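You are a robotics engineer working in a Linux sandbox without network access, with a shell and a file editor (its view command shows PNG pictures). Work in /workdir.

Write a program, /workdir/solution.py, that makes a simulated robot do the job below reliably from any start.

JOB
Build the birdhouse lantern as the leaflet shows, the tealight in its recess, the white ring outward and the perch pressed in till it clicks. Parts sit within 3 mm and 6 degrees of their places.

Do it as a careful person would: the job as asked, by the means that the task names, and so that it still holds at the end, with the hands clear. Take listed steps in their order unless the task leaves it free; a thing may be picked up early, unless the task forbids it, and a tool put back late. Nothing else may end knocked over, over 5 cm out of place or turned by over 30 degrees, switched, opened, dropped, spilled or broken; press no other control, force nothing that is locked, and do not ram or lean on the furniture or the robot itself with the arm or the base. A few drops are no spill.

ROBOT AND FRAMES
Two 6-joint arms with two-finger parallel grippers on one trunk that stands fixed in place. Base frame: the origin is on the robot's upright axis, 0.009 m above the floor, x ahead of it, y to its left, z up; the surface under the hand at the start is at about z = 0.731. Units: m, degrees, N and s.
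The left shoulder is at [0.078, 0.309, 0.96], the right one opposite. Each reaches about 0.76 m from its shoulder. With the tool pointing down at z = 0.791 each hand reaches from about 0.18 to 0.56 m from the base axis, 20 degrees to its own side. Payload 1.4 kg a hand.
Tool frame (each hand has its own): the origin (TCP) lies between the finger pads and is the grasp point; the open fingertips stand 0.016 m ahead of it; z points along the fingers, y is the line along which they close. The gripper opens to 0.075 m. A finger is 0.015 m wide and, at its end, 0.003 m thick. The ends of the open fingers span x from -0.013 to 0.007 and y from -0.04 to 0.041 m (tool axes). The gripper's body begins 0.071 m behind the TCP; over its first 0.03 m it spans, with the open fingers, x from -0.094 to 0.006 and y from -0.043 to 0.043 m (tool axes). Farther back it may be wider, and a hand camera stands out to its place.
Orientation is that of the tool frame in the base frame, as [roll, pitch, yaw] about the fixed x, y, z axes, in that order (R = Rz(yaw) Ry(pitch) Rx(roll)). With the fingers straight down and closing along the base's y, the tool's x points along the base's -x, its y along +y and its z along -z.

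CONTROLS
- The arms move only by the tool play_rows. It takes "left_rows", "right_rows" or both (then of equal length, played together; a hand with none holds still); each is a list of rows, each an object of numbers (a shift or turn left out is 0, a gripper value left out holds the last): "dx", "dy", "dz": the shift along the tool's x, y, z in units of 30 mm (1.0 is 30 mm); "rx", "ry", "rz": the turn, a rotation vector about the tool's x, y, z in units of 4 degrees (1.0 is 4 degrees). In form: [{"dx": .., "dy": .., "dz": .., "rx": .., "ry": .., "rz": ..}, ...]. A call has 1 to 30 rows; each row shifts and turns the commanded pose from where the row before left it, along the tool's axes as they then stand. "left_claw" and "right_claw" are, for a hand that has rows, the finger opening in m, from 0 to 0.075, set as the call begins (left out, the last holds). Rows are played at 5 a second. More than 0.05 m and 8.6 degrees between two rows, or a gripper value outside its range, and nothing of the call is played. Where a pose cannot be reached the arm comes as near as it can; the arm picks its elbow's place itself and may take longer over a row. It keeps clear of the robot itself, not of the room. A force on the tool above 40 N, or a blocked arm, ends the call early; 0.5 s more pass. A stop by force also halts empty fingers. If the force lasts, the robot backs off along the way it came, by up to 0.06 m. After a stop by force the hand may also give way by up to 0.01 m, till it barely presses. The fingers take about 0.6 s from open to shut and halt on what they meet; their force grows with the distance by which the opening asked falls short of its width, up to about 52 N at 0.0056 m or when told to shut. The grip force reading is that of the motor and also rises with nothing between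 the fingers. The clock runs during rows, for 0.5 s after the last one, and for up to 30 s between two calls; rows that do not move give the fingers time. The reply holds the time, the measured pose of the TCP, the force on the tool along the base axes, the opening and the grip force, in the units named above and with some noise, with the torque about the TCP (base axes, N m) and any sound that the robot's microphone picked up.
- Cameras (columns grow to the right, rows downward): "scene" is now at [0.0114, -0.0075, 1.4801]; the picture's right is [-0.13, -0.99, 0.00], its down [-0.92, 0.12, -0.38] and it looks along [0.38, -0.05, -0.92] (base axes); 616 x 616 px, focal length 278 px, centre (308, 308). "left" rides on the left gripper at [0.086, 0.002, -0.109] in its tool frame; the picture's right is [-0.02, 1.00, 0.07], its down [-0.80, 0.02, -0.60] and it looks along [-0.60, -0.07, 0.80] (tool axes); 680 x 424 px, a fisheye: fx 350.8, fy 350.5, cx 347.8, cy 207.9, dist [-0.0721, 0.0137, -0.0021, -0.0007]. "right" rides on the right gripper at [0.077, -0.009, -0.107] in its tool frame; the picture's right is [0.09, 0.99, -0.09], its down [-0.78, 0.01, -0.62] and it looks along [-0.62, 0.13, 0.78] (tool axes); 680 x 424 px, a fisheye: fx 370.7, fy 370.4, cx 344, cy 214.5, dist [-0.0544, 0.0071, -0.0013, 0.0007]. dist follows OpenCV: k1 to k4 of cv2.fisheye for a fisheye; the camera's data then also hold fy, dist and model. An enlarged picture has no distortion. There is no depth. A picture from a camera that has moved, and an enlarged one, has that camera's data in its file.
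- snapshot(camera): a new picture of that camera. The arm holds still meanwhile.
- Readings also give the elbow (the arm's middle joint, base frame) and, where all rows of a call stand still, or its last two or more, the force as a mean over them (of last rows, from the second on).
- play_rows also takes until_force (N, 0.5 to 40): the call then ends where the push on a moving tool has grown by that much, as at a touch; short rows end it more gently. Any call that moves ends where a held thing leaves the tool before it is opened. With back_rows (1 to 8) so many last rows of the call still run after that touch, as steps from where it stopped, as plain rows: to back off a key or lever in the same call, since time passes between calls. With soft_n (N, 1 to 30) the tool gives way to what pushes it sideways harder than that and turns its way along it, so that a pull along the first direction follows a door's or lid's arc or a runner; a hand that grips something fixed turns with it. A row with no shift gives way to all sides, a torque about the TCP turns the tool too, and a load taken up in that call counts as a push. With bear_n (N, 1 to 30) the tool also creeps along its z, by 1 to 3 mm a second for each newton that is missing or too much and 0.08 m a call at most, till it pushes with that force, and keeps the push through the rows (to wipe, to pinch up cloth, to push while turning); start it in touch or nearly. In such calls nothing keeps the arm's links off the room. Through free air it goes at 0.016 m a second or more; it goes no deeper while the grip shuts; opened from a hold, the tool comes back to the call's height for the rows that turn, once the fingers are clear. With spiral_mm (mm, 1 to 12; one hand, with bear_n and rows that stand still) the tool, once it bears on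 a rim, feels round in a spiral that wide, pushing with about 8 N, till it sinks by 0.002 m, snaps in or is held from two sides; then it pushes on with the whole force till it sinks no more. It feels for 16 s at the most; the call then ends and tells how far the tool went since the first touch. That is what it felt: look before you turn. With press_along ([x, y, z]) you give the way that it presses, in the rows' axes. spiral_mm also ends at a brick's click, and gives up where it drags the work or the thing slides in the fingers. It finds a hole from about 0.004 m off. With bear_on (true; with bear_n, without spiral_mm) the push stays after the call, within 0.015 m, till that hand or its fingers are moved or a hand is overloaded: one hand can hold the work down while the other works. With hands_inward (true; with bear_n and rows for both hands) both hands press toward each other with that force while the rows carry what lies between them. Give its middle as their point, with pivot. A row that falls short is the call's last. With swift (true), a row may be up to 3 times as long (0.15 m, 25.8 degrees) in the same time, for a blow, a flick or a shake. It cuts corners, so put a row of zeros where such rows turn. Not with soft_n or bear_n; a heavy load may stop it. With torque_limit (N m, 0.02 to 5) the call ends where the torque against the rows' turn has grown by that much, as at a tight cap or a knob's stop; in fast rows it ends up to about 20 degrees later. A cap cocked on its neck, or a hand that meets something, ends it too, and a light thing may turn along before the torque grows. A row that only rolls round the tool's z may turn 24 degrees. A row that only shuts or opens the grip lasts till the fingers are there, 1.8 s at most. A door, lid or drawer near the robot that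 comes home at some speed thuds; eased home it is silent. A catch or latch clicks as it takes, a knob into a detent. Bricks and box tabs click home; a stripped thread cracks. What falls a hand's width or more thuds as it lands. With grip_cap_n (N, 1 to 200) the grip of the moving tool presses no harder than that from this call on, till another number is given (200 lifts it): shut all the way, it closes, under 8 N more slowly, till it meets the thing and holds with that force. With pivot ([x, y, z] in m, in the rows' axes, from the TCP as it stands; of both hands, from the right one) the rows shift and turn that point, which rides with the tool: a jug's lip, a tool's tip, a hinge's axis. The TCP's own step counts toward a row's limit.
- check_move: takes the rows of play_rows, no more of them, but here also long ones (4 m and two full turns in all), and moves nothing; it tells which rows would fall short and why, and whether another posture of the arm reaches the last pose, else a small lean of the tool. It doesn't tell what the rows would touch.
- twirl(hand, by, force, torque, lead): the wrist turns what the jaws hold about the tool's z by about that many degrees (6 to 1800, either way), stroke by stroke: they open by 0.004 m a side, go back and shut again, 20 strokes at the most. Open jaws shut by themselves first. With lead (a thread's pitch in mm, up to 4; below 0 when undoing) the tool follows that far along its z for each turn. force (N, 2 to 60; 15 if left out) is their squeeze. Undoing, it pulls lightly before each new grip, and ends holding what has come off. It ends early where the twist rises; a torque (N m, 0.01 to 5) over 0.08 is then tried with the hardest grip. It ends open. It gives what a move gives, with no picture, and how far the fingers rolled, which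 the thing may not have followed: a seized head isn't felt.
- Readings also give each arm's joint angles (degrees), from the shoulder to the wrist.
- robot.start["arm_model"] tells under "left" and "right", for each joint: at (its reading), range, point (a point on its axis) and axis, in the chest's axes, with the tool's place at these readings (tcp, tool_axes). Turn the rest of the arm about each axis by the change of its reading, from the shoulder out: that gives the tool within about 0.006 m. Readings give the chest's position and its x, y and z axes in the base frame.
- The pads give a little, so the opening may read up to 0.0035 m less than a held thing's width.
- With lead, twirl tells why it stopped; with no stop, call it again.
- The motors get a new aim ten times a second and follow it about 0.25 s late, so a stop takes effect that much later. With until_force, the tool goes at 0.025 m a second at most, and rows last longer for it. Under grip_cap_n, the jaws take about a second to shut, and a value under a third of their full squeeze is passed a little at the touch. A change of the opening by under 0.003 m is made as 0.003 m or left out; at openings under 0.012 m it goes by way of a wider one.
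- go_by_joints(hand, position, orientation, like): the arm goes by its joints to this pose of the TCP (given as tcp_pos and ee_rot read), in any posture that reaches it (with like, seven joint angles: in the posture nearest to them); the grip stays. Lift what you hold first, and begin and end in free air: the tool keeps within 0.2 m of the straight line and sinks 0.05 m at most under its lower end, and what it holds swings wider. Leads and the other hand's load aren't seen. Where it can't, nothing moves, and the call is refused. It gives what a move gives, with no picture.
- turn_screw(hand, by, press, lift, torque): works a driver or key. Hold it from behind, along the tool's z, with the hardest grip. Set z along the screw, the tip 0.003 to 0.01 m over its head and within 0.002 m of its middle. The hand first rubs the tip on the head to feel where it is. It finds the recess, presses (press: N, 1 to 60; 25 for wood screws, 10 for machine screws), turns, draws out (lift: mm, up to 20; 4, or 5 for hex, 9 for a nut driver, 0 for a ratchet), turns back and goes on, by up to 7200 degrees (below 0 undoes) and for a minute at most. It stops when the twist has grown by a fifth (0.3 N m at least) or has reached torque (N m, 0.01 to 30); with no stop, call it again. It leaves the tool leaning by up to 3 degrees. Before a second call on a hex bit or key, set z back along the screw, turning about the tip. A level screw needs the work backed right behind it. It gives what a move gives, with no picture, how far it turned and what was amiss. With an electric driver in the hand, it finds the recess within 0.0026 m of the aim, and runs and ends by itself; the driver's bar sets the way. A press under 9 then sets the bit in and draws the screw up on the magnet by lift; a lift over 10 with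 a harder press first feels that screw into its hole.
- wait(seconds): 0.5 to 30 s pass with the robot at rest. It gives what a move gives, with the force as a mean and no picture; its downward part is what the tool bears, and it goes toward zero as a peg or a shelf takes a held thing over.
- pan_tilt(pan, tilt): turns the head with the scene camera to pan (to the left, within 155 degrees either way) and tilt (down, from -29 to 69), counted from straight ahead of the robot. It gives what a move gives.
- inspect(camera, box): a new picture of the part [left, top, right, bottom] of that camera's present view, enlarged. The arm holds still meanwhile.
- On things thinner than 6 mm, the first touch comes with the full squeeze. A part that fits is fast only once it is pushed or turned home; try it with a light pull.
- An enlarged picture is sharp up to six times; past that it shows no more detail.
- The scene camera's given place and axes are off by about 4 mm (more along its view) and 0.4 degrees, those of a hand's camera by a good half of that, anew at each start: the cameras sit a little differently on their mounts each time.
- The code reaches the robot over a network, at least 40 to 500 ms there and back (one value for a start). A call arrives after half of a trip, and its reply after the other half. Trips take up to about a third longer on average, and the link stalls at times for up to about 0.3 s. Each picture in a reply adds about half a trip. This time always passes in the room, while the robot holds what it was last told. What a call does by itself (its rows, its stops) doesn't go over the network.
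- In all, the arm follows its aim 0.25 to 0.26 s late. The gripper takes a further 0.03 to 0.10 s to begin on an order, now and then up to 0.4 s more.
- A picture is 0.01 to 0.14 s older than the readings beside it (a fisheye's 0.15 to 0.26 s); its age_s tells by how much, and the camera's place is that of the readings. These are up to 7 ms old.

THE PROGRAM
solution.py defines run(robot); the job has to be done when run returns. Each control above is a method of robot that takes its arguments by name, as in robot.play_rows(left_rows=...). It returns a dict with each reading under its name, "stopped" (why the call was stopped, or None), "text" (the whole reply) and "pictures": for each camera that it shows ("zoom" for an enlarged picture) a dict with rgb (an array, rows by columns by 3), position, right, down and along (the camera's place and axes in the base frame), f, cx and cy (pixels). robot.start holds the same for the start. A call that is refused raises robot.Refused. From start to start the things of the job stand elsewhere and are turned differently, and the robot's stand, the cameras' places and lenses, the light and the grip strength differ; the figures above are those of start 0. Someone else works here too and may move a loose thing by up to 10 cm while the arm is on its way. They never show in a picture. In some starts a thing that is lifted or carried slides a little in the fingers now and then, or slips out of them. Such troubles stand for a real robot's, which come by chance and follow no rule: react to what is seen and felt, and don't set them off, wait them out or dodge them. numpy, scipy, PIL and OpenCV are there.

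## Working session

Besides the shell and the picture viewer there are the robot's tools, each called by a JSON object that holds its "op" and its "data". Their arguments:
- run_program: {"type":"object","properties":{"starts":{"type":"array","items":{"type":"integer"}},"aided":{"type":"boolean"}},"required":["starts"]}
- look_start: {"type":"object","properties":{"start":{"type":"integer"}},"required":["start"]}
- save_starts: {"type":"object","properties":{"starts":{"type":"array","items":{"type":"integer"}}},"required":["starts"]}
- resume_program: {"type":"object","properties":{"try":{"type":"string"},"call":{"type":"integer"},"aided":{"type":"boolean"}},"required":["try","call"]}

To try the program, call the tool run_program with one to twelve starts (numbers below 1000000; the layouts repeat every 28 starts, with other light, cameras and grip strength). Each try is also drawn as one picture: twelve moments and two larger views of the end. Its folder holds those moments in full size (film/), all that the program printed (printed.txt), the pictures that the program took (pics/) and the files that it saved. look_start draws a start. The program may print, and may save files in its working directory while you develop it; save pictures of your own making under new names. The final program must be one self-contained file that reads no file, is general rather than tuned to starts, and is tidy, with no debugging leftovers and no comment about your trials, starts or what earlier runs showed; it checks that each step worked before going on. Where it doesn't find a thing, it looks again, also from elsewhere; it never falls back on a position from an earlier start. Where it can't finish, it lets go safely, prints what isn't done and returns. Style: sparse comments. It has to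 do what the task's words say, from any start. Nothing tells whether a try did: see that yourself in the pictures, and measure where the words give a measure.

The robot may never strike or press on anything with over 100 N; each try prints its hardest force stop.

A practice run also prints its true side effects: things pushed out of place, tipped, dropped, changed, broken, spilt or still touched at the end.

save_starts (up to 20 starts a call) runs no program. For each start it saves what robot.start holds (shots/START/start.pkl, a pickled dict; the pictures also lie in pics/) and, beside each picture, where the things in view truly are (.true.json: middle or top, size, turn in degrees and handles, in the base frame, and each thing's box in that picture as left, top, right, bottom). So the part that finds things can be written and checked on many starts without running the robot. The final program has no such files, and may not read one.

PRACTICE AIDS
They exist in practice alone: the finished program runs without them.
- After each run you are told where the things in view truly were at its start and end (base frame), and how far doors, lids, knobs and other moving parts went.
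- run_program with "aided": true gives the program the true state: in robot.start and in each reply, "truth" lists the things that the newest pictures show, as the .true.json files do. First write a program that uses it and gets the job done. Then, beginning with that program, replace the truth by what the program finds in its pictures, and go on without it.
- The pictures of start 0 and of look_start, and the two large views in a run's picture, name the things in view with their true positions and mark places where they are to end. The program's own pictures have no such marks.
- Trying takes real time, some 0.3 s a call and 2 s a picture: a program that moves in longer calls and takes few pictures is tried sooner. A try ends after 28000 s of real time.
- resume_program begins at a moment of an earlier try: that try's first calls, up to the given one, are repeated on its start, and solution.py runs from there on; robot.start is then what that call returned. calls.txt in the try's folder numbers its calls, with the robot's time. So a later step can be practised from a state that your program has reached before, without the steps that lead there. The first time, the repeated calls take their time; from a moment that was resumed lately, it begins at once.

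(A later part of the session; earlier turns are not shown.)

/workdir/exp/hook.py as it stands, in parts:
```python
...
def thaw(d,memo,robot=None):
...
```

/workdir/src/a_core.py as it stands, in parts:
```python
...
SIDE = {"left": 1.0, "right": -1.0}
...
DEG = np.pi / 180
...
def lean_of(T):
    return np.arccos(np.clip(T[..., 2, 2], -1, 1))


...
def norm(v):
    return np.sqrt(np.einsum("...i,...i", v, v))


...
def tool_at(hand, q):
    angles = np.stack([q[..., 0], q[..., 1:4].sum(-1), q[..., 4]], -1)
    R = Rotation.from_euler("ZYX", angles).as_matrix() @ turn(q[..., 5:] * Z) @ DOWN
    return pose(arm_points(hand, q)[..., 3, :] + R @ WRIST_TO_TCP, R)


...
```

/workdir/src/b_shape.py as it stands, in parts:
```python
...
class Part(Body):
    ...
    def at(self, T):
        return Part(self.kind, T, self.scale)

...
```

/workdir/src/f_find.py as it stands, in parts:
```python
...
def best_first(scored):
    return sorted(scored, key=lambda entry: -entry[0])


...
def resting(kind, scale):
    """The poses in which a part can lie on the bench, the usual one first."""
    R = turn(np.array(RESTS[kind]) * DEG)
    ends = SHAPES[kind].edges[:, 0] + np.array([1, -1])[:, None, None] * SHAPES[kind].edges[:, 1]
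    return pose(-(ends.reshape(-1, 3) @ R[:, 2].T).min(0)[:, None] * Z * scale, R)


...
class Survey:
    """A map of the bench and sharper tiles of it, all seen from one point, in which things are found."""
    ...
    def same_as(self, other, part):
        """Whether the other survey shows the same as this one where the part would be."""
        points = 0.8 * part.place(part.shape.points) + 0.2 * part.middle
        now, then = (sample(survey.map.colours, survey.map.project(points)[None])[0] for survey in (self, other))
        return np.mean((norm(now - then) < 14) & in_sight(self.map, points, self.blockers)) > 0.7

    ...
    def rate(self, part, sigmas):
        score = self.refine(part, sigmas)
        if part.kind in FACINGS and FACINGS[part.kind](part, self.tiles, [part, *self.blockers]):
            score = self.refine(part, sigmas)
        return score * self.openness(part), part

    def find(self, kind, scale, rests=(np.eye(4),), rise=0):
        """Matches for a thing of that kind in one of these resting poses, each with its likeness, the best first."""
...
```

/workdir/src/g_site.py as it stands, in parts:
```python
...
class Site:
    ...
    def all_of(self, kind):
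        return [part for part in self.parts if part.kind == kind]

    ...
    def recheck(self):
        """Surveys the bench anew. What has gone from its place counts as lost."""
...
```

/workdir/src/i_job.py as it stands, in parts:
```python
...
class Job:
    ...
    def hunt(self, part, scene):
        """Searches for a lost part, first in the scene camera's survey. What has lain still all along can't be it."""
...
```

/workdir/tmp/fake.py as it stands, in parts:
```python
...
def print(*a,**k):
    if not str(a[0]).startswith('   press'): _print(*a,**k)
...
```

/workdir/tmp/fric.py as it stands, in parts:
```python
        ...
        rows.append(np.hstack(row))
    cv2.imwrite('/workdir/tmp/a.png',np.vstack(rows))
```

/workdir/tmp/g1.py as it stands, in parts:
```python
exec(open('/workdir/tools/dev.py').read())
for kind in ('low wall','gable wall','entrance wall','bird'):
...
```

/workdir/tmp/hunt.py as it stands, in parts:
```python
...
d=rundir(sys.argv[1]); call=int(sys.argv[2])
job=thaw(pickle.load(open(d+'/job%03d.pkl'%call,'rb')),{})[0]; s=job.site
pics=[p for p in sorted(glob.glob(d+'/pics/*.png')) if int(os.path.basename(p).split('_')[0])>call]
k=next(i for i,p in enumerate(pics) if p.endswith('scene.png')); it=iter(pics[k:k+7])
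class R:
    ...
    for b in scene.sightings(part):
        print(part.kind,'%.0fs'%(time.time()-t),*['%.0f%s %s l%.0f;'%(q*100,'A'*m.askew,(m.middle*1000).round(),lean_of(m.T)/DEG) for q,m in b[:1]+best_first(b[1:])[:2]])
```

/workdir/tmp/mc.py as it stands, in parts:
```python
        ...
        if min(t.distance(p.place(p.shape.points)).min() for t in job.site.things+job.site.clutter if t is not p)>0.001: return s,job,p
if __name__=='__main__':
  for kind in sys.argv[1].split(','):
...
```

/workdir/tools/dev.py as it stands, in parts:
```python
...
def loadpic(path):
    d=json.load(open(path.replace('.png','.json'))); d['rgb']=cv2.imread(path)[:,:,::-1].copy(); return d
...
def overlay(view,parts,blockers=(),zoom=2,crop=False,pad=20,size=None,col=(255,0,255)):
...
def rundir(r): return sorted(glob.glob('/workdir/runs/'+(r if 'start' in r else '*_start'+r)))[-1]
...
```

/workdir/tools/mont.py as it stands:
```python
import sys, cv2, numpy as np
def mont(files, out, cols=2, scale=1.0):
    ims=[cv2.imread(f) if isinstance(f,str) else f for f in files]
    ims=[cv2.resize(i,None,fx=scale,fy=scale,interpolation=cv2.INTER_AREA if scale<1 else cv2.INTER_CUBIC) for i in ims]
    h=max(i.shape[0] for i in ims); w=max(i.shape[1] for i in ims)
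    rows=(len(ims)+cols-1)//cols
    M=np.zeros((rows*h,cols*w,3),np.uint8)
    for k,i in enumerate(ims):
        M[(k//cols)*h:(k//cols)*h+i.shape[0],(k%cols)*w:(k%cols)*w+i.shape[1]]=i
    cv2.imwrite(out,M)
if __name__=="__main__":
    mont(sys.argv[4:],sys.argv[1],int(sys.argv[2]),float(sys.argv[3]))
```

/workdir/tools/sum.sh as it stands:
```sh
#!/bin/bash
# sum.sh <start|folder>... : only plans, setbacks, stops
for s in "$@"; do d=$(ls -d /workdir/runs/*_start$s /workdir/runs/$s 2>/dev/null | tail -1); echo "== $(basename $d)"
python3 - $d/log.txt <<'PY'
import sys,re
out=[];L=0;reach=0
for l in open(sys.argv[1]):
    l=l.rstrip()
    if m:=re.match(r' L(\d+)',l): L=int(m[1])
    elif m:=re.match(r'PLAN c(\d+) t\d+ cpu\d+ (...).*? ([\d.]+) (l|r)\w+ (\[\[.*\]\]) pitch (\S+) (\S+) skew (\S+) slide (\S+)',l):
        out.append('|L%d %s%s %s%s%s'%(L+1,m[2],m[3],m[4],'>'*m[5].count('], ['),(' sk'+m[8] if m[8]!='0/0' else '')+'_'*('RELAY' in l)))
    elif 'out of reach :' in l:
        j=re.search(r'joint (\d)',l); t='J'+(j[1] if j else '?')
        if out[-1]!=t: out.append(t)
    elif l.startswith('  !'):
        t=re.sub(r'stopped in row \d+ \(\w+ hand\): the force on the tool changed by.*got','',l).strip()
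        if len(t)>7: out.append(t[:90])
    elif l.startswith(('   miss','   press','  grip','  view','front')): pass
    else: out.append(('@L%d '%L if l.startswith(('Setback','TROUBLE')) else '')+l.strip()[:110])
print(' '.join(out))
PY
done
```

```bash
cd /workdir && tools/sum.sh 042_start17 042_start4 042_start5 | cut -c1-1800; ls runs/042_start17/job*.pkl runs/042_start4/job*.pkl runs/042_start5/job*.pkl | sed 's/runs.042_//' | tr '\n' ' '; cat src/c_kit.py
```

```text
== 042_start17
|L1 tea5.7 l |L10 pos0.0 r DROP c78 post [331. -31. 818.] @L12 Setback: the post slipped out of the fingers HUNT c93 post / 19 52 8 / 0 78 None [381. 651. 743.] lean 90  56s |L13 pos0.0 r |L21 pos0.0 l |L29 pos0.1 r |L37 pos4.2 l> @L37 Setback: the post is not where it was HUNT c220 post / 19 0 53 8 / 0 75 None [377. 654. 740.] lean 90  43s |L38 pos4.2 l> @L38 Setback: the post is not where it was HUNT c237 post / 20 0 0 52 8 / 0 75 None [377. 654. 740.] lean 90  50s |L39 pos5.8 l> @L39 Setback: the post is not where it was @L39 TROUBLE the post is not where it was UNDONE ['post', 'low wall', 'entrance wall', 'gable wall', 'perch', 'roof', 'bird'] END calls 244 scale 0.992 level 0.7302
== 042_start4
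|L1 tea0.1 r |L9 pos0.0 l DROP c64 post [448. 101. 917.] !c65 heard: thud @L11 Setback: the post slipped out of the fingers HUNT c79 post / 31 52 55 20 54 0 / 49 61 None [265. 788. 743.] lean 90  65s |L12 pos0.0 l |L20 pos0.0 l |L36 pos0.0 l |L46 pos5.0 l> @L45 Setback: the post faces another way |L46 pos5.0 l> !c289 stops so far: 1, the hardest at 40 N stopped in row 1 (left hand): the force on the  @L48 Setback: the fingers missed the post !c290 stops so far: 1, the hardest at 40 N !c291 stops so far: 1, the hardest at 40 N HUNT c298 post / 26 0 62 None [346.  20. 751.] lean 84 askew 42s |L49 pos4.0 l> !c299 stops so far: 1, the hardest at 40 N !c300 stops so far: 1, the hardest at 40 N !c301 stops so far: 1, the hardest at 40 N @L48 Setback: the post faces another way @L48 Setback: there is no way to take the post to its place !c304 stops so far: 1, the hardest at 40 N !c305 stops so far: 1, the hardest at 40 N @L48 Setback: there is no way to take the post to its place !c313 stops so far: 1, the hardest at 40 N !c314 stops so far: 1, the hardest at 40 N @L48 Setback: there is no way to take the post to its place @L48 TROUBLE there is no way to take the post to its place !c322 stops so far: 1, the hardest at 40 N !c323 stops so far: 1, the hardest at 40 N UNDONE ['post', 'low wall', 'entrance wall', 'gable wall', 'perch', 'roof', 'bird'] END calls 323 scale 0.941 level 0.7256
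== 042_start5
|L1 tea0.2 l DROP c32 tealight [398.  34. 817.] @L3 Setback: the tealight slipped out of the fingers HUNT c44 tealight / 5 87 None [401.  42. 761.] lean 178 askew 22s @L3 Setback: there is no way to take the tealight to its place @L3 Setback: there is no way to take the tealight to its place @L3 Setback: there is no way to take the tealight to its place @L3 TROUBLE there is no way to take the tealight to its place UNDONE ['tealight', 'post', 'low wall', 'entrance wall', 'gable wall', 'perch', 'roof', 'bird'] END calls 65 scale 1.016 level 0.7445
start17/job017.pkl start17/job063.pkl start17/job081.pkl start17/job093.pkl start17/job128.pkl start17/job166.pkl start17/job204.pkl start17/job208.pkl start17/job220.pkl start17/job225.pkl start17/job237.pkl start4/job017.pkl start4/job051.pkl start4/job067.pkl start4/job079.pkl start4/job117.pkl start4/job222.pkl start4/job274.pkl start4/job279.pkl start4/job289.pkl start4/job298.pkl start4/job303.pkl start4/job312.pkl start4/job321.pkl start5/job017.pkl start5/job035.pkl start5/job044.pkl start5/job053.pkl start5/job062.pkl 

# ---------------------------------------------------------------- the kit, at nominal size (mm)

WALLS = ("low wall", "gable wall", "entrance wall")
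SIDEWAYS, LENGTHWAYS = np.array([X, Z, -Y]), np.array([Y, Z, X])
SOCKETS = [(50, 42), (-50, 42), (-50, -42), (50, -42)]
RACK_SOCKETS = [(-80, -33), (-80, 33), (-20, -33), (-20, 33)]
RACK_SLOTS = [(-56, -32), (56, -32), (-56, 32), (56, 32)]
GABLE = [(-44, 0), (44, 0), (44, 93.1), (0, 124), (-44, 93.1)]
POST = [(-10, -10), (10, -10), (10, -2.5), (5.4, -2.5), (5.4, 2.5), (10, 2.5), (10, 10), (2.5, 10), (2.5, 5.4),
        (-2.5, 5.4), (-2.5, 10), (-10, 10)]
SLOPES = [(-75.8, 5.6), (-75.8, 0), (0, 53.1), (75.8, 0), (75.8, 5.6), (0, 58.8)]
BIRD = [(-30.1, 39.6), (-28, 34.3), (-24.5, 27.8), (-19.5, 21.6), (-14, 17.3), (-9, 15.1), (-2.5, 14.2), (4, 14.9), (9, 16.9),
        (14, 20.6), (17.8, 25.8), (20, 32.3), (20.8, 38.3), (19.5, 42.8), (16, 46.3), (11.3, 48), (7, 46.8), (3.6, 43.3),
        (1, 38.6), (-1.5, 35.1), (-5, 33.3), (-10, 32.9), (-16, 33.9), (-22, 36.3), (-27, 39)]
WING = [(-16.3, 28), (-13, 24), (-7.5, 20.7), (-3.5, 19.7), (1.5, 21.6), (7.2, 25.8), (5, 28.2), (-1.5, 30.2), (-13, 29.3)]
FINGER_FACE = [(6.3, -58), (6.3, 12), (4.3, 14), (-1.7, 14), (-9.1, 11.5), (-27.7, -9), (-52.7, -31), (-94, -58)]
FINGER_BACK = [(3.6, -55), (23.9, -55), (6.3, -11), (2.8, 12), (0.2, 14), (0, 12)]
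LEAFLET_FACE = np.array([X, [0, 0.5, 0.866], [0, -0.866, 0.5]])


def heart(height):
    t = np.linspace(2 * np.pi, 0, 28, endpoint=False)
    up = 13 * np.cos(t) - 5 * np.cos(2 * t) - 2 * np.cos(3 * t) - np.cos(4 * t)
    return np.c_[16 * np.sin(t) ** 3, up] * 1.06 + (0, height)


def board(outline, colour=None, half=2.0):
    return Prism(outline, -half, half, colour, SIDEWAYS)


def rod(diameter, sides, low, high, colour=None):
    return Prism(ring(diameter, sides=sides), low, high, colour, LENGTHWAYS)


def finger(side):
    splay = turn(np.array([2.9, 0, -0.25]) * side * DEG)
    return Shape([Prism(FINGER_FACE, *sorted((-0.5 * side, -2.1 * side)), None, SIDEWAYS @ splay.T),
                  Prism(FINGER_BACK, *sorted((4.3 * side, 6.8 * side)), None, [side * Y, Z, side * X])])


SHAPES = {
    "floor": Shape([Prism(oblong(150, 134, 7), 0, 16, "brown")],
                   [Prism(oblong(13.3, 13.3, centre=c), 3.6, 16) for c in SOCKETS] + [Prism(ring(41), 10.5, 16)]),
    "post rack": Shape([Prism(oblong(210, 110, 6), 0, 16)],
                       [Prism(oblong(13.3, 13.3, centre=c), 3.6, 16) for c in RACK_SOCKETS]
                       + [Prism(ring(7.4, (60, 0), 12), 6, 16)]),
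    "wall rack": Shape([Prism(oblong(220, 110, 6), 0, 19)], [Prism(oblong(93, 5.5, centre=c), 5, 19) for c in RACK_SLOTS]),
    "tealight": Shape([Prism(ring(38), 0, 18.6, "white"), Prism(ring(7.4, sides=12), 18.6, 32)]),
    "post": Shape([Prism(POST, 0, 80), Prism(oblong(11.6, 11.6), -11, 0)]),
    "low wall": Shape([board(oblong(72.4, 80, centre=(0, 40)), "teal")], [board(heart(48))]),
    "gable wall": Shape([board(GABLE, "green")], [board(heart(68))]),
    "entrance wall": Shape([board(GABLE, "yellow")], [board(ring(28.4, (0, 72))), board(ring(6.2, (0, 40), 12))]),
    "perch": Shape([rod(5.45, 12, 0, 6.3), rod(3.6, 12, 6.3, 7.3), rod(16.3, 6, -3.5, -0.55, "red"), rod(15.2, 6, -4.1, 0, "red"),
                    rod(8.2, 12, -24, -4.1), rod(16.15, 6, -39.6, -24.6, "red"), rod(14.9, 6, -40.2, -24, "red")]),
    "roof": Shape([board(SLOPES, "red", 61.8), Prism(oblong(16, 125.8), 53.8, 74.2, "white")],
                  [Prism(ring(7, sides=12), 62, 74.2)]),
    "bird": Shape([board(BIRD, "blue", 6.3), board(WING, None, 6.6), board([(20, 36), (26.3, 38.2), (20, 40.6)], None, 2.5),
                   Prism(ring(6, sides=12), 0, 11), Prism(ring(13, sides=12), 11, 16)]),
    "leaflet": Shape([Prism(oblong(440, 322, centre=(0, 161)), -3, 0, "white", LEAFLET_FACE)],
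                     [Prism(oblong(420, 139, centre=(0, up)), -0.5, 0, None, LEAFLET_FACE) for up in (80, 219)]),
    "plate": Shape([Prism(oblong(300, 820), 810, 893), Prism(oblong(80, 80, centre=(-30, 0)), 893, 1400)]),
    "finger": finger(1),
    "thumb": finger(-1),
    "palm": Shape([Prism(oblong(100, 90, centre=(-44, 0)), -88, -57), Prism(ring(60, (-44, 0), 12), -195, -88),
                   Prism(oblong(30, 36, centre=(-80, 0)), -112, -88), Prism(oblong(90, 18, centre=(30, 0)), -128, -112),
                   Prism(oblong(36, 44, centre=(96, 0)), -144, -112)]),
}
SYMMETRY = {"floor": 180, "roof": 180, "gable wall": 180, "low wall": 180, "post rack": 180, "tealight": 15}


def spot(x, y, z, yaw, scale):
    return upright(np.array([x, y, z]) * scale / 1000, yaw * DEG)
```

```bash
cd /workdir && cat src/d_fit.py; sed -n '/^class Part/,$p' src/b_shape.py; cat tools/dev.py | cut -c1-220
```

```text
# ---------------------------------------------------------------- fitting shapes to pictures

# hue, its range (degrees), and the least and most saturation
COLOURS = {"red": (0, 16, 0.52, 1), "yellow": (45, 14, 0.62, 1), "green": (103, 25, 0.4, 1), "teal": (166, 24, 0.35, 1),
           "blue": (218, 18, 0.38, 1), "brown": (20, 13, 0.3, 0.62), "white": (0, 180, 0, 0.42)}


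def paint_map(rgb, colour):
    hue, reach, pale, full = COLOURS[colour]
    h, s, v = np.moveaxis(cv2.cvtColor(rgb.astype(np.float32) / 255, cv2.COLOR_RGB2HSV), -1, 0)
    if colour == "white":
        return np.clip((full - s) / 0.35, 0, 1) * np.clip((v - 0.35) / 0.55, 0, 1)
    light = 0.78 if colour == "brown" else 1
    misses = [(abs(wrap(h - hue, 360)) - reach) / 10, (pale - s) / 0.12, (s - full) / 0.12, (0.15 - v) / 0.1, (v - light) / 0.2]
    return np.clip(1 - np.max(misses, 0), 0, 1)


def sample(image, uv):
    flat = uv.reshape(len(uv), -1, 2).astype(np.float32)
    values = cv2.remap(image, flat, None, cv2.INTER_LINEAR, borderMode=cv2.BORDER_REPLICATE)
    return values.reshape(uv.shape[:-1] + image.shape[2:])


class Track:
    """The edges of one part that one picture should show."""

    def __init__(self, view, part, blockers=(), most=None):
        self.view, self.part = view, part
        edges = part.shape.edges
        sight = unit(part.local(view.origin) - edges[:, 0])
        along, a, b = np.einsum("ni,nki->kn", sight, unit(edges[:, 1:]))
        sharp = (edges[:, 2] * edges[:, 3]).sum(1) < 0.8
        k = np.flatnonzero(np.where(sharp, np.maximum(a, b) > 0.05, a * b < 0) & (abs(along) < 0.98))
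        k = k[view.sees(part.place(edges[k, 0]), 2)]
        if most and len(k):
            run = np.cumsum(norm(edges[k, 1]))
            k = k[np.unique(np.searchsorted(run, np.arange(most) * 0.618 % 1 * run[-1]))]
        for other in blockers:
            k = k[~other.hides(part.place(edges[k, 0]), view.origin)]
        self.edges, self.outline, self.colours = edges[k], (a * b < 0)[k], part.shape.colours[k]
        self.density = view.density(part.middle)
        self.support, self.extent = 0.0, (2 * norm(edges[k, 1]) * np.sqrt(1 - along[k] ** 2)).sum()

    def image_edges(self):
        """Pixels of the edge pieces, their half lengths, and normals that point off the part."""
        middle, half, a, b = self.edges.transpose(1, 0, 2)
        uv, end, outside = self.view.project(self.part.place([middle, middle + half, middle + 1e-4 * (a + b)]))
        normal = unit(end - uv)[:, ::-1] * (1, -1)
        return uv, end - uv, normal * np.where((normal * (outside - uv)).sum(1) < 0, -1, 1)[:, None]

    def search(self, spread):
        """Looks across each edge piece for changes of colour, about spread (m) to either side."""
        self.spread = max(spread * self.density, 0.8)
        self.uv, half, self.normal = self.image_edges()
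        step = max(0.5, self.spread / 6)
        count = int(3 * self.spread / step) + 4
        steps = np.arange(-count, count + 1) * step
        probes = (self.uv[:, None, None] + steps[:, None, None] * self.normal[:, None, None]
                  + np.linspace(-0.7, 0.7, 5)[:, None] * half[:, None, None])
        profile = sample(self.view.colours, probes).mean(2)
        slope = norm(profile[:, 2:] - profile[:, :-2])
        before, here, after = slope[:, :-2], slope[:, 1:-1], slope[:, 2:]
        peak = (here >= before) & (here > after)
        self.offsets = steps[2:-2] + step / 2 * (after - before) / np.maximum(2 * here - before - after, 1e-6) * peak
        self.strength = peak * here ** 2 / (here ** 2 + 2.5 ** 2) * np.sqrt(np.minimum(here, 30) / 30)
        self.length = np.minimum(norm(half) / self.density / 0.0025, 1)

    def misses(self):
        """How far each piece is from its likeliest edge, and the weight of that."""
        moved = self.view.project(self.part.place(self.edges[:, 0])) - self.uv
        misses = self.offsets - (moved * self.normal).sum(1)[:, None]
        odds = self.strength * np.exp(-0.5 * (misses / self.spread) ** 2)
        self.hits = np.minimum(odds.max(1) / 0.3, 1)
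        self.support = np.average(self.hits, weights=self.length)
        share = odds.max(1) / (odds.sum(1) + 0.08)
        weights = share * self.length / (self.spread ** 2 + (4e-4 * self.density) ** 2)
        return misses[np.arange(len(misses)), odds.argmax(1)], weights

    def flow(self, body):
        """How the pieces move in the picture for a step of the body."""
        sign = (body in self.part.chain) - (body in self.view.chain)
        if not sign:
            return np.zeros((len(self.edges), 2, 6))
        points = self.part.place(self.edges[:, 0])
        moved = self.view.project(points + 1e-5 * np.eye(3)[:, None]) - self.view.project(points)
        pull = sign * moved.transpose(1, 2, 0) / 1e-5
        return np.concatenate([pull, np.cross((points - body.origin)[:, None], pull)], -1)

    def rates(self, body):
        return np.einsum("ni,nij->nj", self.normal, self.flow(body))

    def paint(self):
        """The share of the outline that has the part's own colour just inside it."""
        uv, _, normal = self.image_edges()
        inside = uv - normal * max(1.5, 0.0012 * self.density)
        shares = [np.maximum(paint_map(sample(self.view.rgb, inside[None, k]), colour)[0], 0.6 * (colour == "white"))
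                  for colour in COLOURS if (k := self.outline & (self.colours == colour)).any()]
        return np.concatenate(shares).mean() if shares else 1.0


def fit(tracks, doubts, spreads, homes=None):
    """Moves the bodies in doubts till the tracks lie on their pictures' edges; gives their new covariance.

    A key of doubts is a body, or a tuple of bodies that share a covariance. homes holds the seats that the doubts
    are centred on, where these aren't the present ones.
    """
    bodies = [body for key in doubts for body in (key if isinstance(key, tuple) else [key])]
    homes = [Body((homes or {}).get(b, b.seat), b.parent) for b in bodies]
    H = prior = np.linalg.inv(block_diag(*doubts.values()))
    tracks = [t for t in tracks if len(t.edges)]
    for spread in spreads if tracks else ():
        for track in tracks:
            track.search(spread / 1000)
        J = np.vstack([np.hstack([t.rates(b) for b in bodies]) for t in tracks])
        for _ in range(4):
            miss, weights = np.hstack([t.misses() for t in tracks])
            away = gap(np.array([home.T for home in homes]), np.array([b.T for b in bodies])).ravel()
            H = prior + J.T @ (J * weights[:, None])
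            for body, step in zip(bodies, np.linalg.solve(H, J.T @ (weights * miss) - prior @ away).reshape(-1, 6)):
                body.put(nudged(body.T, step))
    return np.linalg.inv(H)


def harmonics(double):
    return np.stack([double.real, double.imag, (double ** 2).real, (double ** 2).imag])


class Chart:
    """A picture's edge directions and paints, prepared for sliding outlines over them."""

    def __init__(self, view):
        self.view = view
        gx, gy = (cv2.Sobel(view.colours, cv2.CV_32F, *d, scale=1 / 8) for d in ((1, 0), (0, 1)))
        double = ((gx + 1j * gy) ** 2).sum(-1)
        power = abs(double)
        weight = power / (power + 3.0 ** 2) * (np.minimum(power, 400) / 400) ** 0.15
        layers = [*(harmonics(double / (power + 1e-6)) * weight), *(paint_map(view.rgb, c) for c in COLOURS)]
        self.layers = np.array([cv2.GaussianBlur(layer, (0, 0), 1.2) for layer in layers], np.float32)
        self.padded, self.border, self.spots = self.layers, 0, {}

    def slide(self, tracks, reach):
        """How well the tracks agree with the picture at each shift of up to reach pixels."""
        if self.border < 2 * reach:
            self.border = 2 * reach + 8
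            self.padded = np.pad(self.layers, ((0, 0), (self.border,) * 2, (self.border,) * 2))
        windows = sliding_window_view(self.padded, (2 * reach + 1,) * 2, (1, 2))
        terms = []
        for track in tracks:
            uv, _, normal = track.image_edges()
            for layer, weights in enumerate(harmonics((normal @ (1, 1j)) ** 2)):
                terms.append(np.c_[np.full(len(uv), layer), uv, weights / 2])
            for layer, colour in enumerate(COLOURS, 4):
                k = track.outline & (track.colours == colour)
                for side, weight in ((-1.5, 0.6), (2.5, -0.3)) if k.any() else ():
                    terms.append(np.c_[np.full(k.sum(), layer), uv[k] + side * normal[k], np.full(k.sum(), weight)])
        terms = np.concatenate(terms)
        terms = terms[np.all((terms[:, 1:3] > -reach) & (terms[:, 1:3] < self.view.size - 1 + reach), 1)]
        layer, u, v = np.round(terms[:, :3] + np.array([0, 1, 1]) * (self.border - reach)).astype(int).T
        total = np.tensordot(terms[:, 3].astype(np.float32), windows[layer, v, u], 1)
        return total / max(sum(len(t.edges) for t in tracks), 30)

    def patches(self, colour, width, count=400):
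        """The pixels where the clearest patches of that colour and about that width are."""
        if (colour, width) not in self.spots:
            paint = self.layers[4 + list(COLOURS).index(colour)]
            scores = cv2.GaussianBlur(paint, (0, 0), 0.3 * width) - 0.9 * cv2.GaussianBlur(paint, (0, 0), 0.7 * width)
            v, u = np.nonzero((scores >= cv2.dilate(scores, np.ones((7, 7), np.uint8))) & (scores > 0.03))
            self.spots[colour, width] = np.c_[u, v][np.argsort(-scores[v, u])[:count]]
        return self.spots[colour, width]


@functools.lru_cache(5)
def chart_of(view, factor):
    return Chart(view.shrunk(factor))


def search(view, parts, body, doubt, blockers=(), span=100):
    """Tries the poses of body that its doubt allows, with the parts about span pixels wide; gives the best score."""
    corners = np.concatenate([p.corners for p in parts])
    width = norm(np.ptp(corners, axis=0)) * 0.75 * view.density(corners.mean(0))
    factor = min(2 ** (round(2 * np.log2(span / width)) / 2), 1)
    chart, home = chart_of(view, factor), body.T
    tracks = [t for p in parts if len((t := Track(chart.view, p, blockers, 30 + 60 // len(parts))).edges)]
    if sum(len(t.edges) for t in tracks) < 6:
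        return 0.0
    root = np.linalg.cholesky(doubt)
    flow = np.concatenate([t.flow(body) for t in tracks]) @ root
    shift = flow.mean(0)
    gain = shift.T @ np.linalg.inv(shift @ shift.T + 0.3 * np.eye(2))
    _, sizes, modes = np.linalg.svd((flow @ (np.eye(6) - gain @ shift)).reshape(-1, 6), full_matrices=False)
    counts = np.round(1.25 * sizes / np.sqrt(len(flow))).astype(int)
    trials = grid(*(np.arange(-n, n + 1) * 2.5 / (n + 0.5) for n in counts))
    reach = int(3 * np.linalg.norm(shift, 2)) + 2
    offsets = grid(*[np.arange(-reach, reach + 1)] * 2)[:, ::-1] @ gain.T
    results = []
    for trial in trials[norm(trials) < 2.6] @ modes @ (np.eye(6) - gain @ shift):
        body.put(nudged(home, root @ trial))
        scores = chart.slide(tracks, reach).ravel() - 0.003 * (norm(offsets) ** 2 + trial @ trial)
        results.append((scores.max(), trial + offsets[scores.argmax()]))
    score, step = max(results, key=lambda result: result[0])
    body.put(nudged(home, root @ step))
    return score
class Part(Body):
    """A thing in the room. Its shape has the nominal size, which scale turns into the real one."""

    def __init__(self, kind, seat, scale=1.0, parent=None):
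        super().__init__(seat, parent)
        self.kind, self.shape, self.scale = kind, SHAPES[kind], scale
        self.home, self.haunts, self.signs, self.lost, self.askew = None, [], np.zeros(3), False, False

    @property
    def held(self):
        return isinstance(self.parent, Arm)

    def lodge(self, parent, seat, home=None):
        """Gives the part a new place. The old one is noted as a haunt, where it may turn up again."""
        if self.held:
            self.parent.load = None
        elif not self.lost:
            self.haunts.append(Body(self.seat, self.parent))
        self.parent, self.seat, self.home, self.lost, self.askew = parent, seat, home, False, False
        if self.held:
            parent.load = self

    def lose(self, fall=0.0):
        self.lodge(None, shifted(self.T, -Z * fall))
        self.lost = True

    def at(self, T):
        return Part(self.kind, T, self.scale)

    def rescale(self, factor, eye):
        """Changes size and distance together, so that the part looks the same from eye."""
        centre = np.zeros(3) if self.parent else eye
        self.seat, self.scale = shifted(self.seat, (self.seat[:3, 3] - centre) * (factor - 1)), self.scale * factor
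        if self.home is not None:
            self.home = pose(self.home[:3, 3] * factor, self.home[:3, :3])

    def place(self, local):
        return apply(self.T, np.asarray(local) * self.scale)

    def local(self, points):
        T = self.T
        return (points - T[:3, 3]) @ (T[:3, :3] / self.scale)

    def distance(self, points, within=0.09):
        """Distances to the surface, as far as they are within that range."""
        local = self.local(points)
        near = np.all((local > self.shape.low - within) & (local < self.shape.high + within), -1)
        found = np.full(near.shape, within)
        if near.any():
            found[near] = np.minimum(self.shape.distance(local[near]) * self.scale, within)
        return found

    def hides(self, points, eye):
        return self.shape.hides(self.local(points), self.local(eye))

    @property
    def corners(self):
        return self.place(self.shape.corners)

    @property
    def middle(self):
        return self.corners.mean(0)
import os
os.environ['OPENBLAS_NUM_THREADS']='1'
import sys,glob,pickle,json,os,time
sys.path.insert(0,'/workdir/tools')
from mont import mont
for _f in sorted(glob.glob('/workdir/src/*.py')): exec(compile(open(_f).read(),_f,'exec'))
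np.set_printoptions(precision=4,suppress=True,linewidth=200)
def tool_of(r,h):
    return pose(r[h+'_tcp_pos'],Rotation.from_euler('xyz',r[h+'_ee_rot'],degrees=True).as_matrix())
def loadpic(path):
    d=json.load(open(path.replace('.png','.json'))); d['rgb']=cv2.imread(path)[:,:,::-1].copy(); return d
def rectify(view,T,xr,yr,ppm=5,scale=1.0,grid=10):
    "plane z=0 of T; ranges in nominal mm"
    xs=np.arange(xr[0],xr[1],1/ppm); ys=np.arange(yr[1],yr[0],-1/ppm)
    A,B=np.meshgrid(xs,ys); P=np.stack([A,B,0*A],-1)*scale/1000
    uv=view.project(P@T[:3,:3].T+T[:3,3]).astype('f4')
    im=cv2.remap(view.rgb[:,:,::-1].copy(),uv,None,cv2.INTER_CUBIC); ov=im.copy()
    if grid:
        for x in range(int(np.ceil(xr[0]/grid))*grid,int(xr[1]),grid):
            u=int((x-xr[0])*ppm); cv2.line(ov,(u,0),(u,9999),(255,0,0),1); cv2.putText(ov,str(x),(u+1,12),0,0.4,(255,0,0),1); cv2.putText(im,str(x),(u+1,12),0,0.4,(255,0,0),1)
        for y in range(int(np.ceil(yr[0]/grid))*grid,int(yr[1]),grid):
            v=int((yr[1]-y)*ppm); cv2.line(ov,(0,v),(9999,v),(255,0,0),1); cv2.putText(ov,str(y),(1,v-2),0,0.4,(255,0,0),1); cv2.putText(im,str(y),(1,v-2),0,0.4,(255,0,0),1)
    return cv2.addWeighted(im,0.7,ov,0.3,0)
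def overlay(view,parts,blockers=(),zoom=2,crop=False,pad=20,size=None,col=(255,0,255)):
    im=view.rgb[:,:,::-1]; lo=np.zeros(2,int)
    if crop:
        uv=view.project(np.concatenate([p.corners for p in (parts if crop is True else crop)]))
        lo=np.clip(uv.min(0)-pad,0,view.size-8).astype(int); hi=np.maximum(np.clip(uv.max(0)+pad,0,view.size).astype(int),lo+8); im=im[lo[1]:hi[1],lo[0]:hi[0]]
    if size: zoom=size/max(im.shape[:2])
    im=cv2.resize(np.ascontiguousarray(im),None,fx=zoom,fy=zoom,interpolation=cv2.INTER_CUBIC)
    for p in parts:
        t=Track(view,p,list(parts)+list(blockers))
        if not len(t.edges): continue
        uv,half,n=t.image_edges()
        for a,h in zip(uv,half):
            q=[tuple(int(v) for v in np.round(((a+sg*0.5*h-lo+0.5)*zoom-0.5)*16)) for sg in (1,-1)]
            cv2.line(im,q[0],q[1],col,1,cv2.LINE_AA,4)
    return im
def mm(g): return '[%5.1f %5.1f %5.1f mm %5.2f %5.2f %5.2f d]'%(*(g[:3]*1000),*(g[3:6]/DEG))

def truth_parts(s):
    T=json.load(open(f'/workdir/shots/{s%28}/pics/000_scene.true.json'))['things']
    g=lambda n:[t for t in T if t['name']==n]
    f=g('birdhouse floor')[0]; sc=(f['size'][0]/0.150+f['size'][1]/0.134)/2; z0=f['foot_top_z'][0]
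    P={}
    def add(key,shape,c,z,yaw,off=(0,0,0)): P[key]=Part(shape,upright([c[0],c[1],z0+z*sc],yaw*DEG)@pose(np.array(off)*sc),sc)
    add('floor','floor',f['centre'],0,f['yaw'])
    ps=g('corner post'); c=np.array([p['centre'] for p in ps]); d=(c[2]+c[3]-c[0]-c[1])
    add('post rack','post rack',c.mean(0),0,np.arctan2(d[1],d[0])/DEG,(0.05,0,0))
    for i,p in enumerate(ps): add(f'post {i}','post',p['centre'],0.016,p['yaw']+180)
    ws=g('low wall')+g('gable wall')+g('entrance wall')
    add('wall rack','wall rack',np.mean([w['centre'] for w in ws],0),0,ws[-1]['yaw'],(0,0.0015,0))
    for k,w in zip(('low wall 0','low wall 1','gable wall','entrance wall'),ws): add(k,w['name'],w['centre'],0.005,w['yaw'],(0,0.003*(w['tilt']>92),0))
    t=g('roof')[0]; add('roof','roof',t['centre'],0,t['yaw'])
    t=g('wooden bird')[0]; add('bird','bird',t['centre'],0,t['yaw'],(0.0047,0,0))
    t=g('battery tealight')[0]; add('tealight','tealight',t['centre'],0,0)
    t=g('perch')[0]; add('perch','perch',t['centre'],0.007,t['yaw']+90,(0.0165,0,0))
    return P,sc,z0

def shapefit(make,free,items,iters=(2,1.5,1,.7,.5,.3,.3),minsup=0.4,par=None):
    "make(**par)->{kind:Shape}; items: (list of (view,part,blockers), doubts)"
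    import inspect
    par={**{k:float(p.default) for k,p in inspect.signature(make).parameters.items()},**(par or {})}; free=free.split() if free else list(par); n=len(free); p0=dict(par)
    homes=[{b:b.seat for b in D} for _,D in items]
    for sp in iters:
        base=make(**par); dE={k:[] for k in base}
        for k in free:
            for eps in (0.01,-0.01,0.002):
                alt=make(**{**par,k:par[k]+eps})
                if all(alt[j].edges.shape==base[j].edges.shape and abs(alt[j].edges[:,0]-base[j].edges[:,0]).max()<3e-4 for j in base): break
            else: print('bad',k); alt=base
            for j in base: dE[j].append((alt[j].edges[:,0]-base[j].edges[:,0])/eps)
        key={j:{e.tobytes():i for i,e in enumerate(base[j].edges)} for j in base}
        H=np.eye(n)/2.**2; g=H@np.array([p0[k]-par[k] for k in free]); sups=[]
        for (L,D),hm in zip(items,homes):
            for v,p,b in L: p.shape=base.get(p.kind,p.shape)
            ts=[t for v,p,b in L if len((t:=Track(v,p,[p,*b])).edges)]
            if not ts: sups.append(0); continue
            fit(ts,D,(sp,),hm); sups.append(np.mean([t.support for t in ts]))
            if sups[-1]<minsup: continue
            J=[];A=[]
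            for t in ts:
                J.append(np.hstack([t.rates(b) for b in D])); a=np.zeros((len(t.edges),n))
                if t.part.kind in base:
                    idx=[key[t.part.kind][e.tobytes()] for e in t.edges]; f=lambda P:(t.view.project(t.part.place(P))*t.normal).sum(1)
                    for k in range(n): a[:,k]=(f(t.edges[:,0]+dE[t.part.kind][k][idx]*0.01)-f(t.edges[:,0]))/0.01
                A.append(a)
            J=np.vstack(J);A=np.vstack(A); miss,w=np.hstack([t.misses() for t in ts])
            Hb=np.linalg.inv(block_diag(*D.values()))+J.T@(J*w[:,None]); C=A.T@(J*w[:,None])
            H+=A.T@(A*w[:,None])-C@np.linalg.solve(Hb,C.T); g+=A.T@(w*miss)
        x=np.linalg.solve(H,g)
        for k,name in enumerate(free): par[name]+=np.clip(x[k],-2,2)
    sd=np.sqrt(np.diag(np.linalg.inv(H)))
    print(' '.join('%s=%.2f(%.2f)'%(k,par[k],sd[i]) for i,k in enumerate(free)),np.round(sups,2))
    return par,sups
exec(open('/workdir/exp/hook.py').read())
def rundir(r): return sorted(glob.glob('/workdir/runs/'+(r if 'start' in r else '*_start'+r)))[-1]
def load_look(r,n): return thaw(pickle.load(open(rundir(r)+'/look%03d.pkl'%int(n),'rb')),{})
def load_survey(f,level=None):
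    f=rundir(f.replace('runs/','')); s=int(f.split('start')[1]); P,sc,z0=truth_parts(s)
    if os.path.exists(f+'/data.pkl'):
        d=pickle.load(open(f+'/data.pkl','rb')); ps=[d['scene']]+d['tiles']
    else: ps=[loadpic(p) for p in sorted(glob.glob(f+'/pics/*.png'))[3:10]]
    w,*tiles=[View.of(p) for p in ps]; L=[]
    S=Survey(overhead([w,*tiles]),tiles,level or z0,[Part('plate',np.eye(4))]); S.wide=w
    return S,L,P,sc,s
def look_items(run,ns,kinds,joint=False,least=0.15):
    "items for shapefit from saved looks"
    items=[]
    for n in ns:
        job,(views,parts,unsure,*more)=load_look(run,n); s=job.site; s.study(views,parts,unsure,*more); B=[*s.things,*s.arms]
        if joint:
            for v in views: v.ride(None)
            items.append(([(v,p,B) for v in views for p in parts],{**{v:v.doubt([3,3,3,1,1,1]) for v in views},**{p:leeway(p) for p in parts}})); continue
        for v in views:
            for t in s.tracks(v,[p for p in parts if p.kind in kinds]):
                if t.extent>least:
                    w=View(v.rgb,v.T,v.f,v.centre,v.dist); items.append(([(w,t.part,B)],{w:w.doubt([3,3,3,.4,.4,.4],t.part.T)}))
    return items
```

```bash
cd /workdir && cat > tmp/see.py <<'E'
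"see.py run call x y : scene map crop at the review after that call"
exec(open('/workdir/tools/dev.py').read())
def replay(run,call):
    d=rundir(run); job=thaw(pickle.load(open(d+'/job%03d.pkl'%call,'rb')),{})[0]; s=job.site
    pics=[p for p in sorted(glob.glob(d+'/pics/*.png')) if int(os.path.basename(p).split('_')[0])>call]
    k=next(i for i,p in enumerate(pics) if p.endswith('scene.png')); it=iter(pics[k:k+7])
    class R:
        def snapshot(s,**k): return {'pictures':{'scene':loadpic(next(it))}}
        def inspect(s,**k): return {'pictures':{'zoom':loadpic(next(it))}}
    s.robot=R()
    for a in s.arms: a.seat=tool_at(a.hand, np.array([82 * SIDE[a.hand], -20, 18, -20, 0, 0]) * DEG)
    return job,s.recheck()
if __name__=='__main__':
    ims=[]
    for run,call in (('042_start17',81),('042_start4',67),('042_start5',35)):
        job,sc=replay(run,call); s=job.site
        ims.append(overlay(sc.map,[],crop=[job.floor,*s.all_of('post rack')],size=520))
    mont(ims,'tmp/a.png',3)
E
python3 tmp/see.py
```

```text
(no output)
```

View /workdir/tmp/a.png

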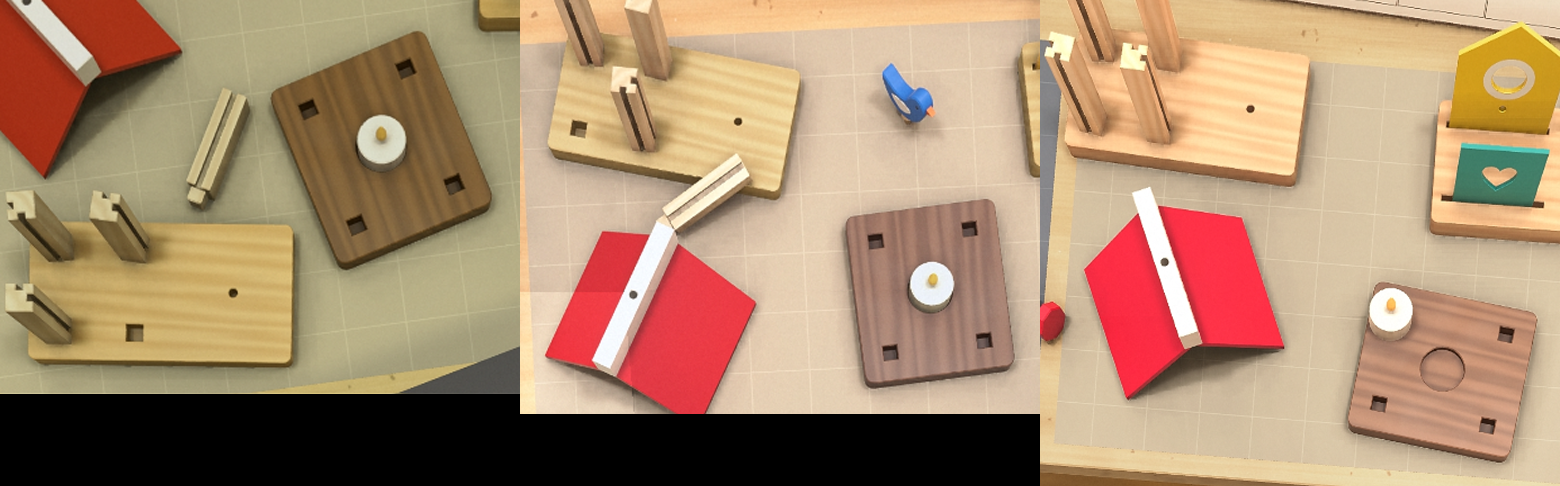

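```bash
cd /workdir && cat > tmp/h2.py <<'E'
__name__='x'; exec(open('/workdir/tmp/see.py').read())
ims=[]
cases=[a.split(':') for a in sys.argv[1:]]
for run,call in cases:
    job,scene=replay(run,int(call)); s=job.site
    for part in [p for p in s.parts if p.lost]:
        job.surveys=lambda first:[first]; t=time.time(); al=[]
        def sightings(s,part,old=Survey.sightings):
            for b in old(s,part):
                al.extend(b); print(' ',part.kind,'%.0fs'%(time.time()-t),*['%.0f%s %s l%.0f;'%(q*100,'A'*m.askew,(m.middle*1000).round(),lean_of(m.T)/DEG) for q,m in b[:1]+best_first(b[1:])[:2]]); yield b
        scene.sightings=functools.partial(sightings,scene)
        job.hunt(part,scene)
        m=best_first(al)[0][1]; ims.append(overlay(scene.map,[m],scene.blockers,crop=True,pad=25,size=330))
mont(ims,'tmp/a.png',4)
E
python3 tmp/h2.py 042_start17:81 042_start4:67 042_start5:35
```

```text
  post 0s 19 [311.  88. 783.] l0;
  post 52s 41 [559.  72. 778.] l180; 52A [570.  73. 775.] l130; 51A [479.  47. 847.] l14;
  post 52s 8 [600.  80. 743.] l90;
  post 0s 31 [456. 265. 780.] l0;
  post 40s 52 [613. 600. 743.] l90;
  post 52s 52 [325.  14. 743.] l90; 55A [322.  14. 758.] l85; 54A [325.  15. 757.] l93;
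  post 52s 20 [ 692. -181.  743.] l90;
  post 63s 8 [284. 213. 743.] l90; 54A [253. 187. 836.] l131; 53A [277. 196. 794.] l46;
  post 63s 0 [806. 293. 743.] l90;
  tealight 0s 7 [489.  66. 761.] l0;
  tealight 23s 80 [409.  43. 761.] l0; 86A [401.  42. 763.] l178; 83A [402.  42. 762.] l178;
```

View /workdir/tmp/a.png

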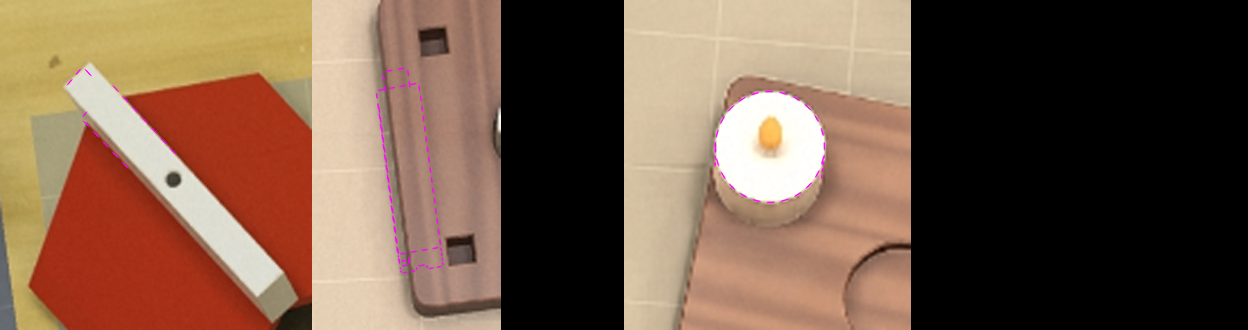

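```bash
cd /workdir && grep -n "colours" src/a_core.py src/b_shape.py | head; sed -n '/^class View/,/^class [A-U]/p' src/a_core.py src/b_shape.py | head -70; cat > tmp/h3.py <<'E'
__name__='x'; exec(open('/workdir/tmp/see.py').read())
ims=[]
for run,call in (('042_start17',81),('042_start4',67)):
    job,scene=replay(run,int(call)); s=job.site
    part=[p for p in s.parts if p.lost][0]
    def distinct(self,found,count=8,old=Survey.distinct):
        r=old(self,found,14); sc={id(p):q for q,p in found}
        for p in r: print('%.2f'%sc[id(p)],(p.middle*1000).round(),scene.same_as(s.first_survey,p),'%.2f'%self.rate(p.at(p.T),[3,3,0,0,0,4])[0])
        return r[:1]
    scene.distinct=functools.partial(distinct,scene)
    scene.find('post',part.scale,resting('post',part.scale))
    d=norm(scene.map.colours-s.first_survey.map.colours); print(np.median(d))
    ims.append(cv2.resize(cv2.cvtColor(np.uint8(np.clip(d*10,0,255)),cv2.COLOR_GRAY2BGR),None,fx=.6,fy=.6))
mont(ims,'tmp/a.png',2)
E
python3 tmp/h3.py
```

```text
src/a_core.py:230:        self.colours = cv2.GaussianBlur(rgb.astype(np.float32), (0, 0), 0.6) @ OPPONENT
src/b_shape.py:70:        colours = np.repeat([str(p.colour) for p in (*solids, *cuts)], [len(g) for g in groups])
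src/b_shape.py:73:        self.edges, self.colours = edges[keep], colours[keep]
class View(Body):
    """A picture with its lens and the pose of its camera."""

    def __init__(self, rgb, seat, f, centre, dist=None, parent=None):
        super().__init__(seat, parent)
        self.rgb, self.f, self.centre, self.dist = rgb, np.ones(2) * f, np.asarray(centre, float), dist
        self.size = np.array(rgb.shape[1::-1])
        self.colours = cv2.GaussianBlur(rgb.astype(np.float32), (0, 0), 0.6) @ OPPONENT

    @classmethod
    def of(cls, picture):
        axes = np.column_stack([picture["right"], picture["down"], picture["along"]])
        return cls(np.ascontiguousarray(picture["rgb"], np.uint8), pose(picture["position"], turn(turn_vector(axes))),
                   (picture["f"], picture.get("fy", picture["f"])), (picture["cx"] - 0.5, picture["cy"] - 0.5),
                   picture["dist"] if picture.get("model") == "fisheye" else None)

    def shrunk(self, factor):
        rgb = cv2.resize(self.rgb, None, fx=factor, fy=factor, interpolation=cv2.INTER_AREA)
        return View(rgb, np.eye(4), self.f * factor, (self.centre + 0.5) * factor - 0.5, self.dist, self)

    def project(self, points):
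        local = apply(inverse(self.T), points)
        flat = local[..., :2] / np.maximum(local[..., 2:], 1e-4)
        if self.dist is not None:
            r = np.maximum(norm(flat), 1e-9)
            a = np.arctan(r)
            flat = flat * (a * np.polyval([*self.dist[::-1], 1], a * a) / r)[..., None]
        return flat * self.f + self.centre

    def rays(self, uv):
        flat = (np.asarray(uv, float) - self.centre) / self.f
        if self.dist is not None:
            a = r = np.maximum(norm(flat), 1e-9)
            for _ in range(8):
                a = r / np.polyval([*self.dist[::-1], 1], a * a)
            flat = flat * (np.tan(np.minimum(a, 1.5)) / r)[..., None]
        return unit(np.concatenate([flat, np.ones_like(flat[..., :1])], -1)) @ self.T[:3, :3].T

    def on_level(self, uv, z):
        rays = self.rays(uv)
        return self.origin + rays * ((z - self.origin[2]) / rays[..., 2])[..., None]

    def sees(self, points, margin=0):
        uv = self.project(points)
        ahead = unit(points - self.origin) @ self.T[:3, 2] > 0.55
        return np.all((uv >= margin) & (uv <= self.size - 1 - margin), -1) & ahead

    def density(self, point):
        """Pixels to the metre at that point."""
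        return self.f[0] / norm(point - self.origin)


# ---------------------------------------------------------------- solids

def oblong(a, b, radius=0.0, centre=(0, 0)):
    signs = np.array([(1, 1), (-1, 1), (-1, -1), (1, -1)])
    arc = np.linspace(0, np.pi / 2, 5 if radius else 1)
    return np.array([sign * (np.array([a, b]) / 2 - radius) + centre
                     + radius * np.array([np.cos(t + k * np.pi / 2), np.sin(t + k * np.pi / 2)])
                     for k, sign in enumerate(signs) for t in arc])


def ring(diameter, centre=(0, 0), sides=24):
    t = np.arange(sides) * 2 * np.pi / sides
    return np.c_[np.cos(t), np.sin(t)] * diameter / 2 + centre


class Prism:
0.72 [573.  69. 743.] False 0.00
0.68 [534.  59. 778.] False 0.22
0.64 [572.  68. 743.] False 0.00
0.64 [540.  61. 778.] False 0.33
0.63 [535.  59. 778.] False 0.27
0.62 [540.  61. 778.] False 0.35
0.62 [602.  80. 743.] False 0.08
0.55 [559.  68. 778.] False 0.41
0.54 [210. -32. 743.] True 0.22
0.53 [ 468. -272.  778.] True 0.45
0.52 [554.  67. 778.] False 0.29
0.52 [601.  80. 743.] False 0.36
0.52 [334. 143. 778.] False 0.63
0.51 [571.  68. 743.] False 0.00
2.4708562
0.54 [488. 395. 743.] True 0.62
0.53 [284. 212. 743.] False 0.08
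0.53 [363. 382. 743.] True 0.60
0.53 [324.  14. 743.] False 0.52
0.52 [ 319. -472.  743.] True 0.00
0.52 [ 322. -517.  743.] True 0.00
0.52 [ 708. -181.  743.] False 0.07
0.52 [364. 387. 743.] True 0.57
0.52 [483. 387. 743.] True 0.59
0.51 [295. 210. 743.] False 0.06
0.51 [780. 305. 743.] True 0.00
0.50 [806. 293. 743.] False 0.00
0.50 [581. 580. 743.] False 0.30
0.49 [614. 600. 743.] False 0.52
1.9626083
```

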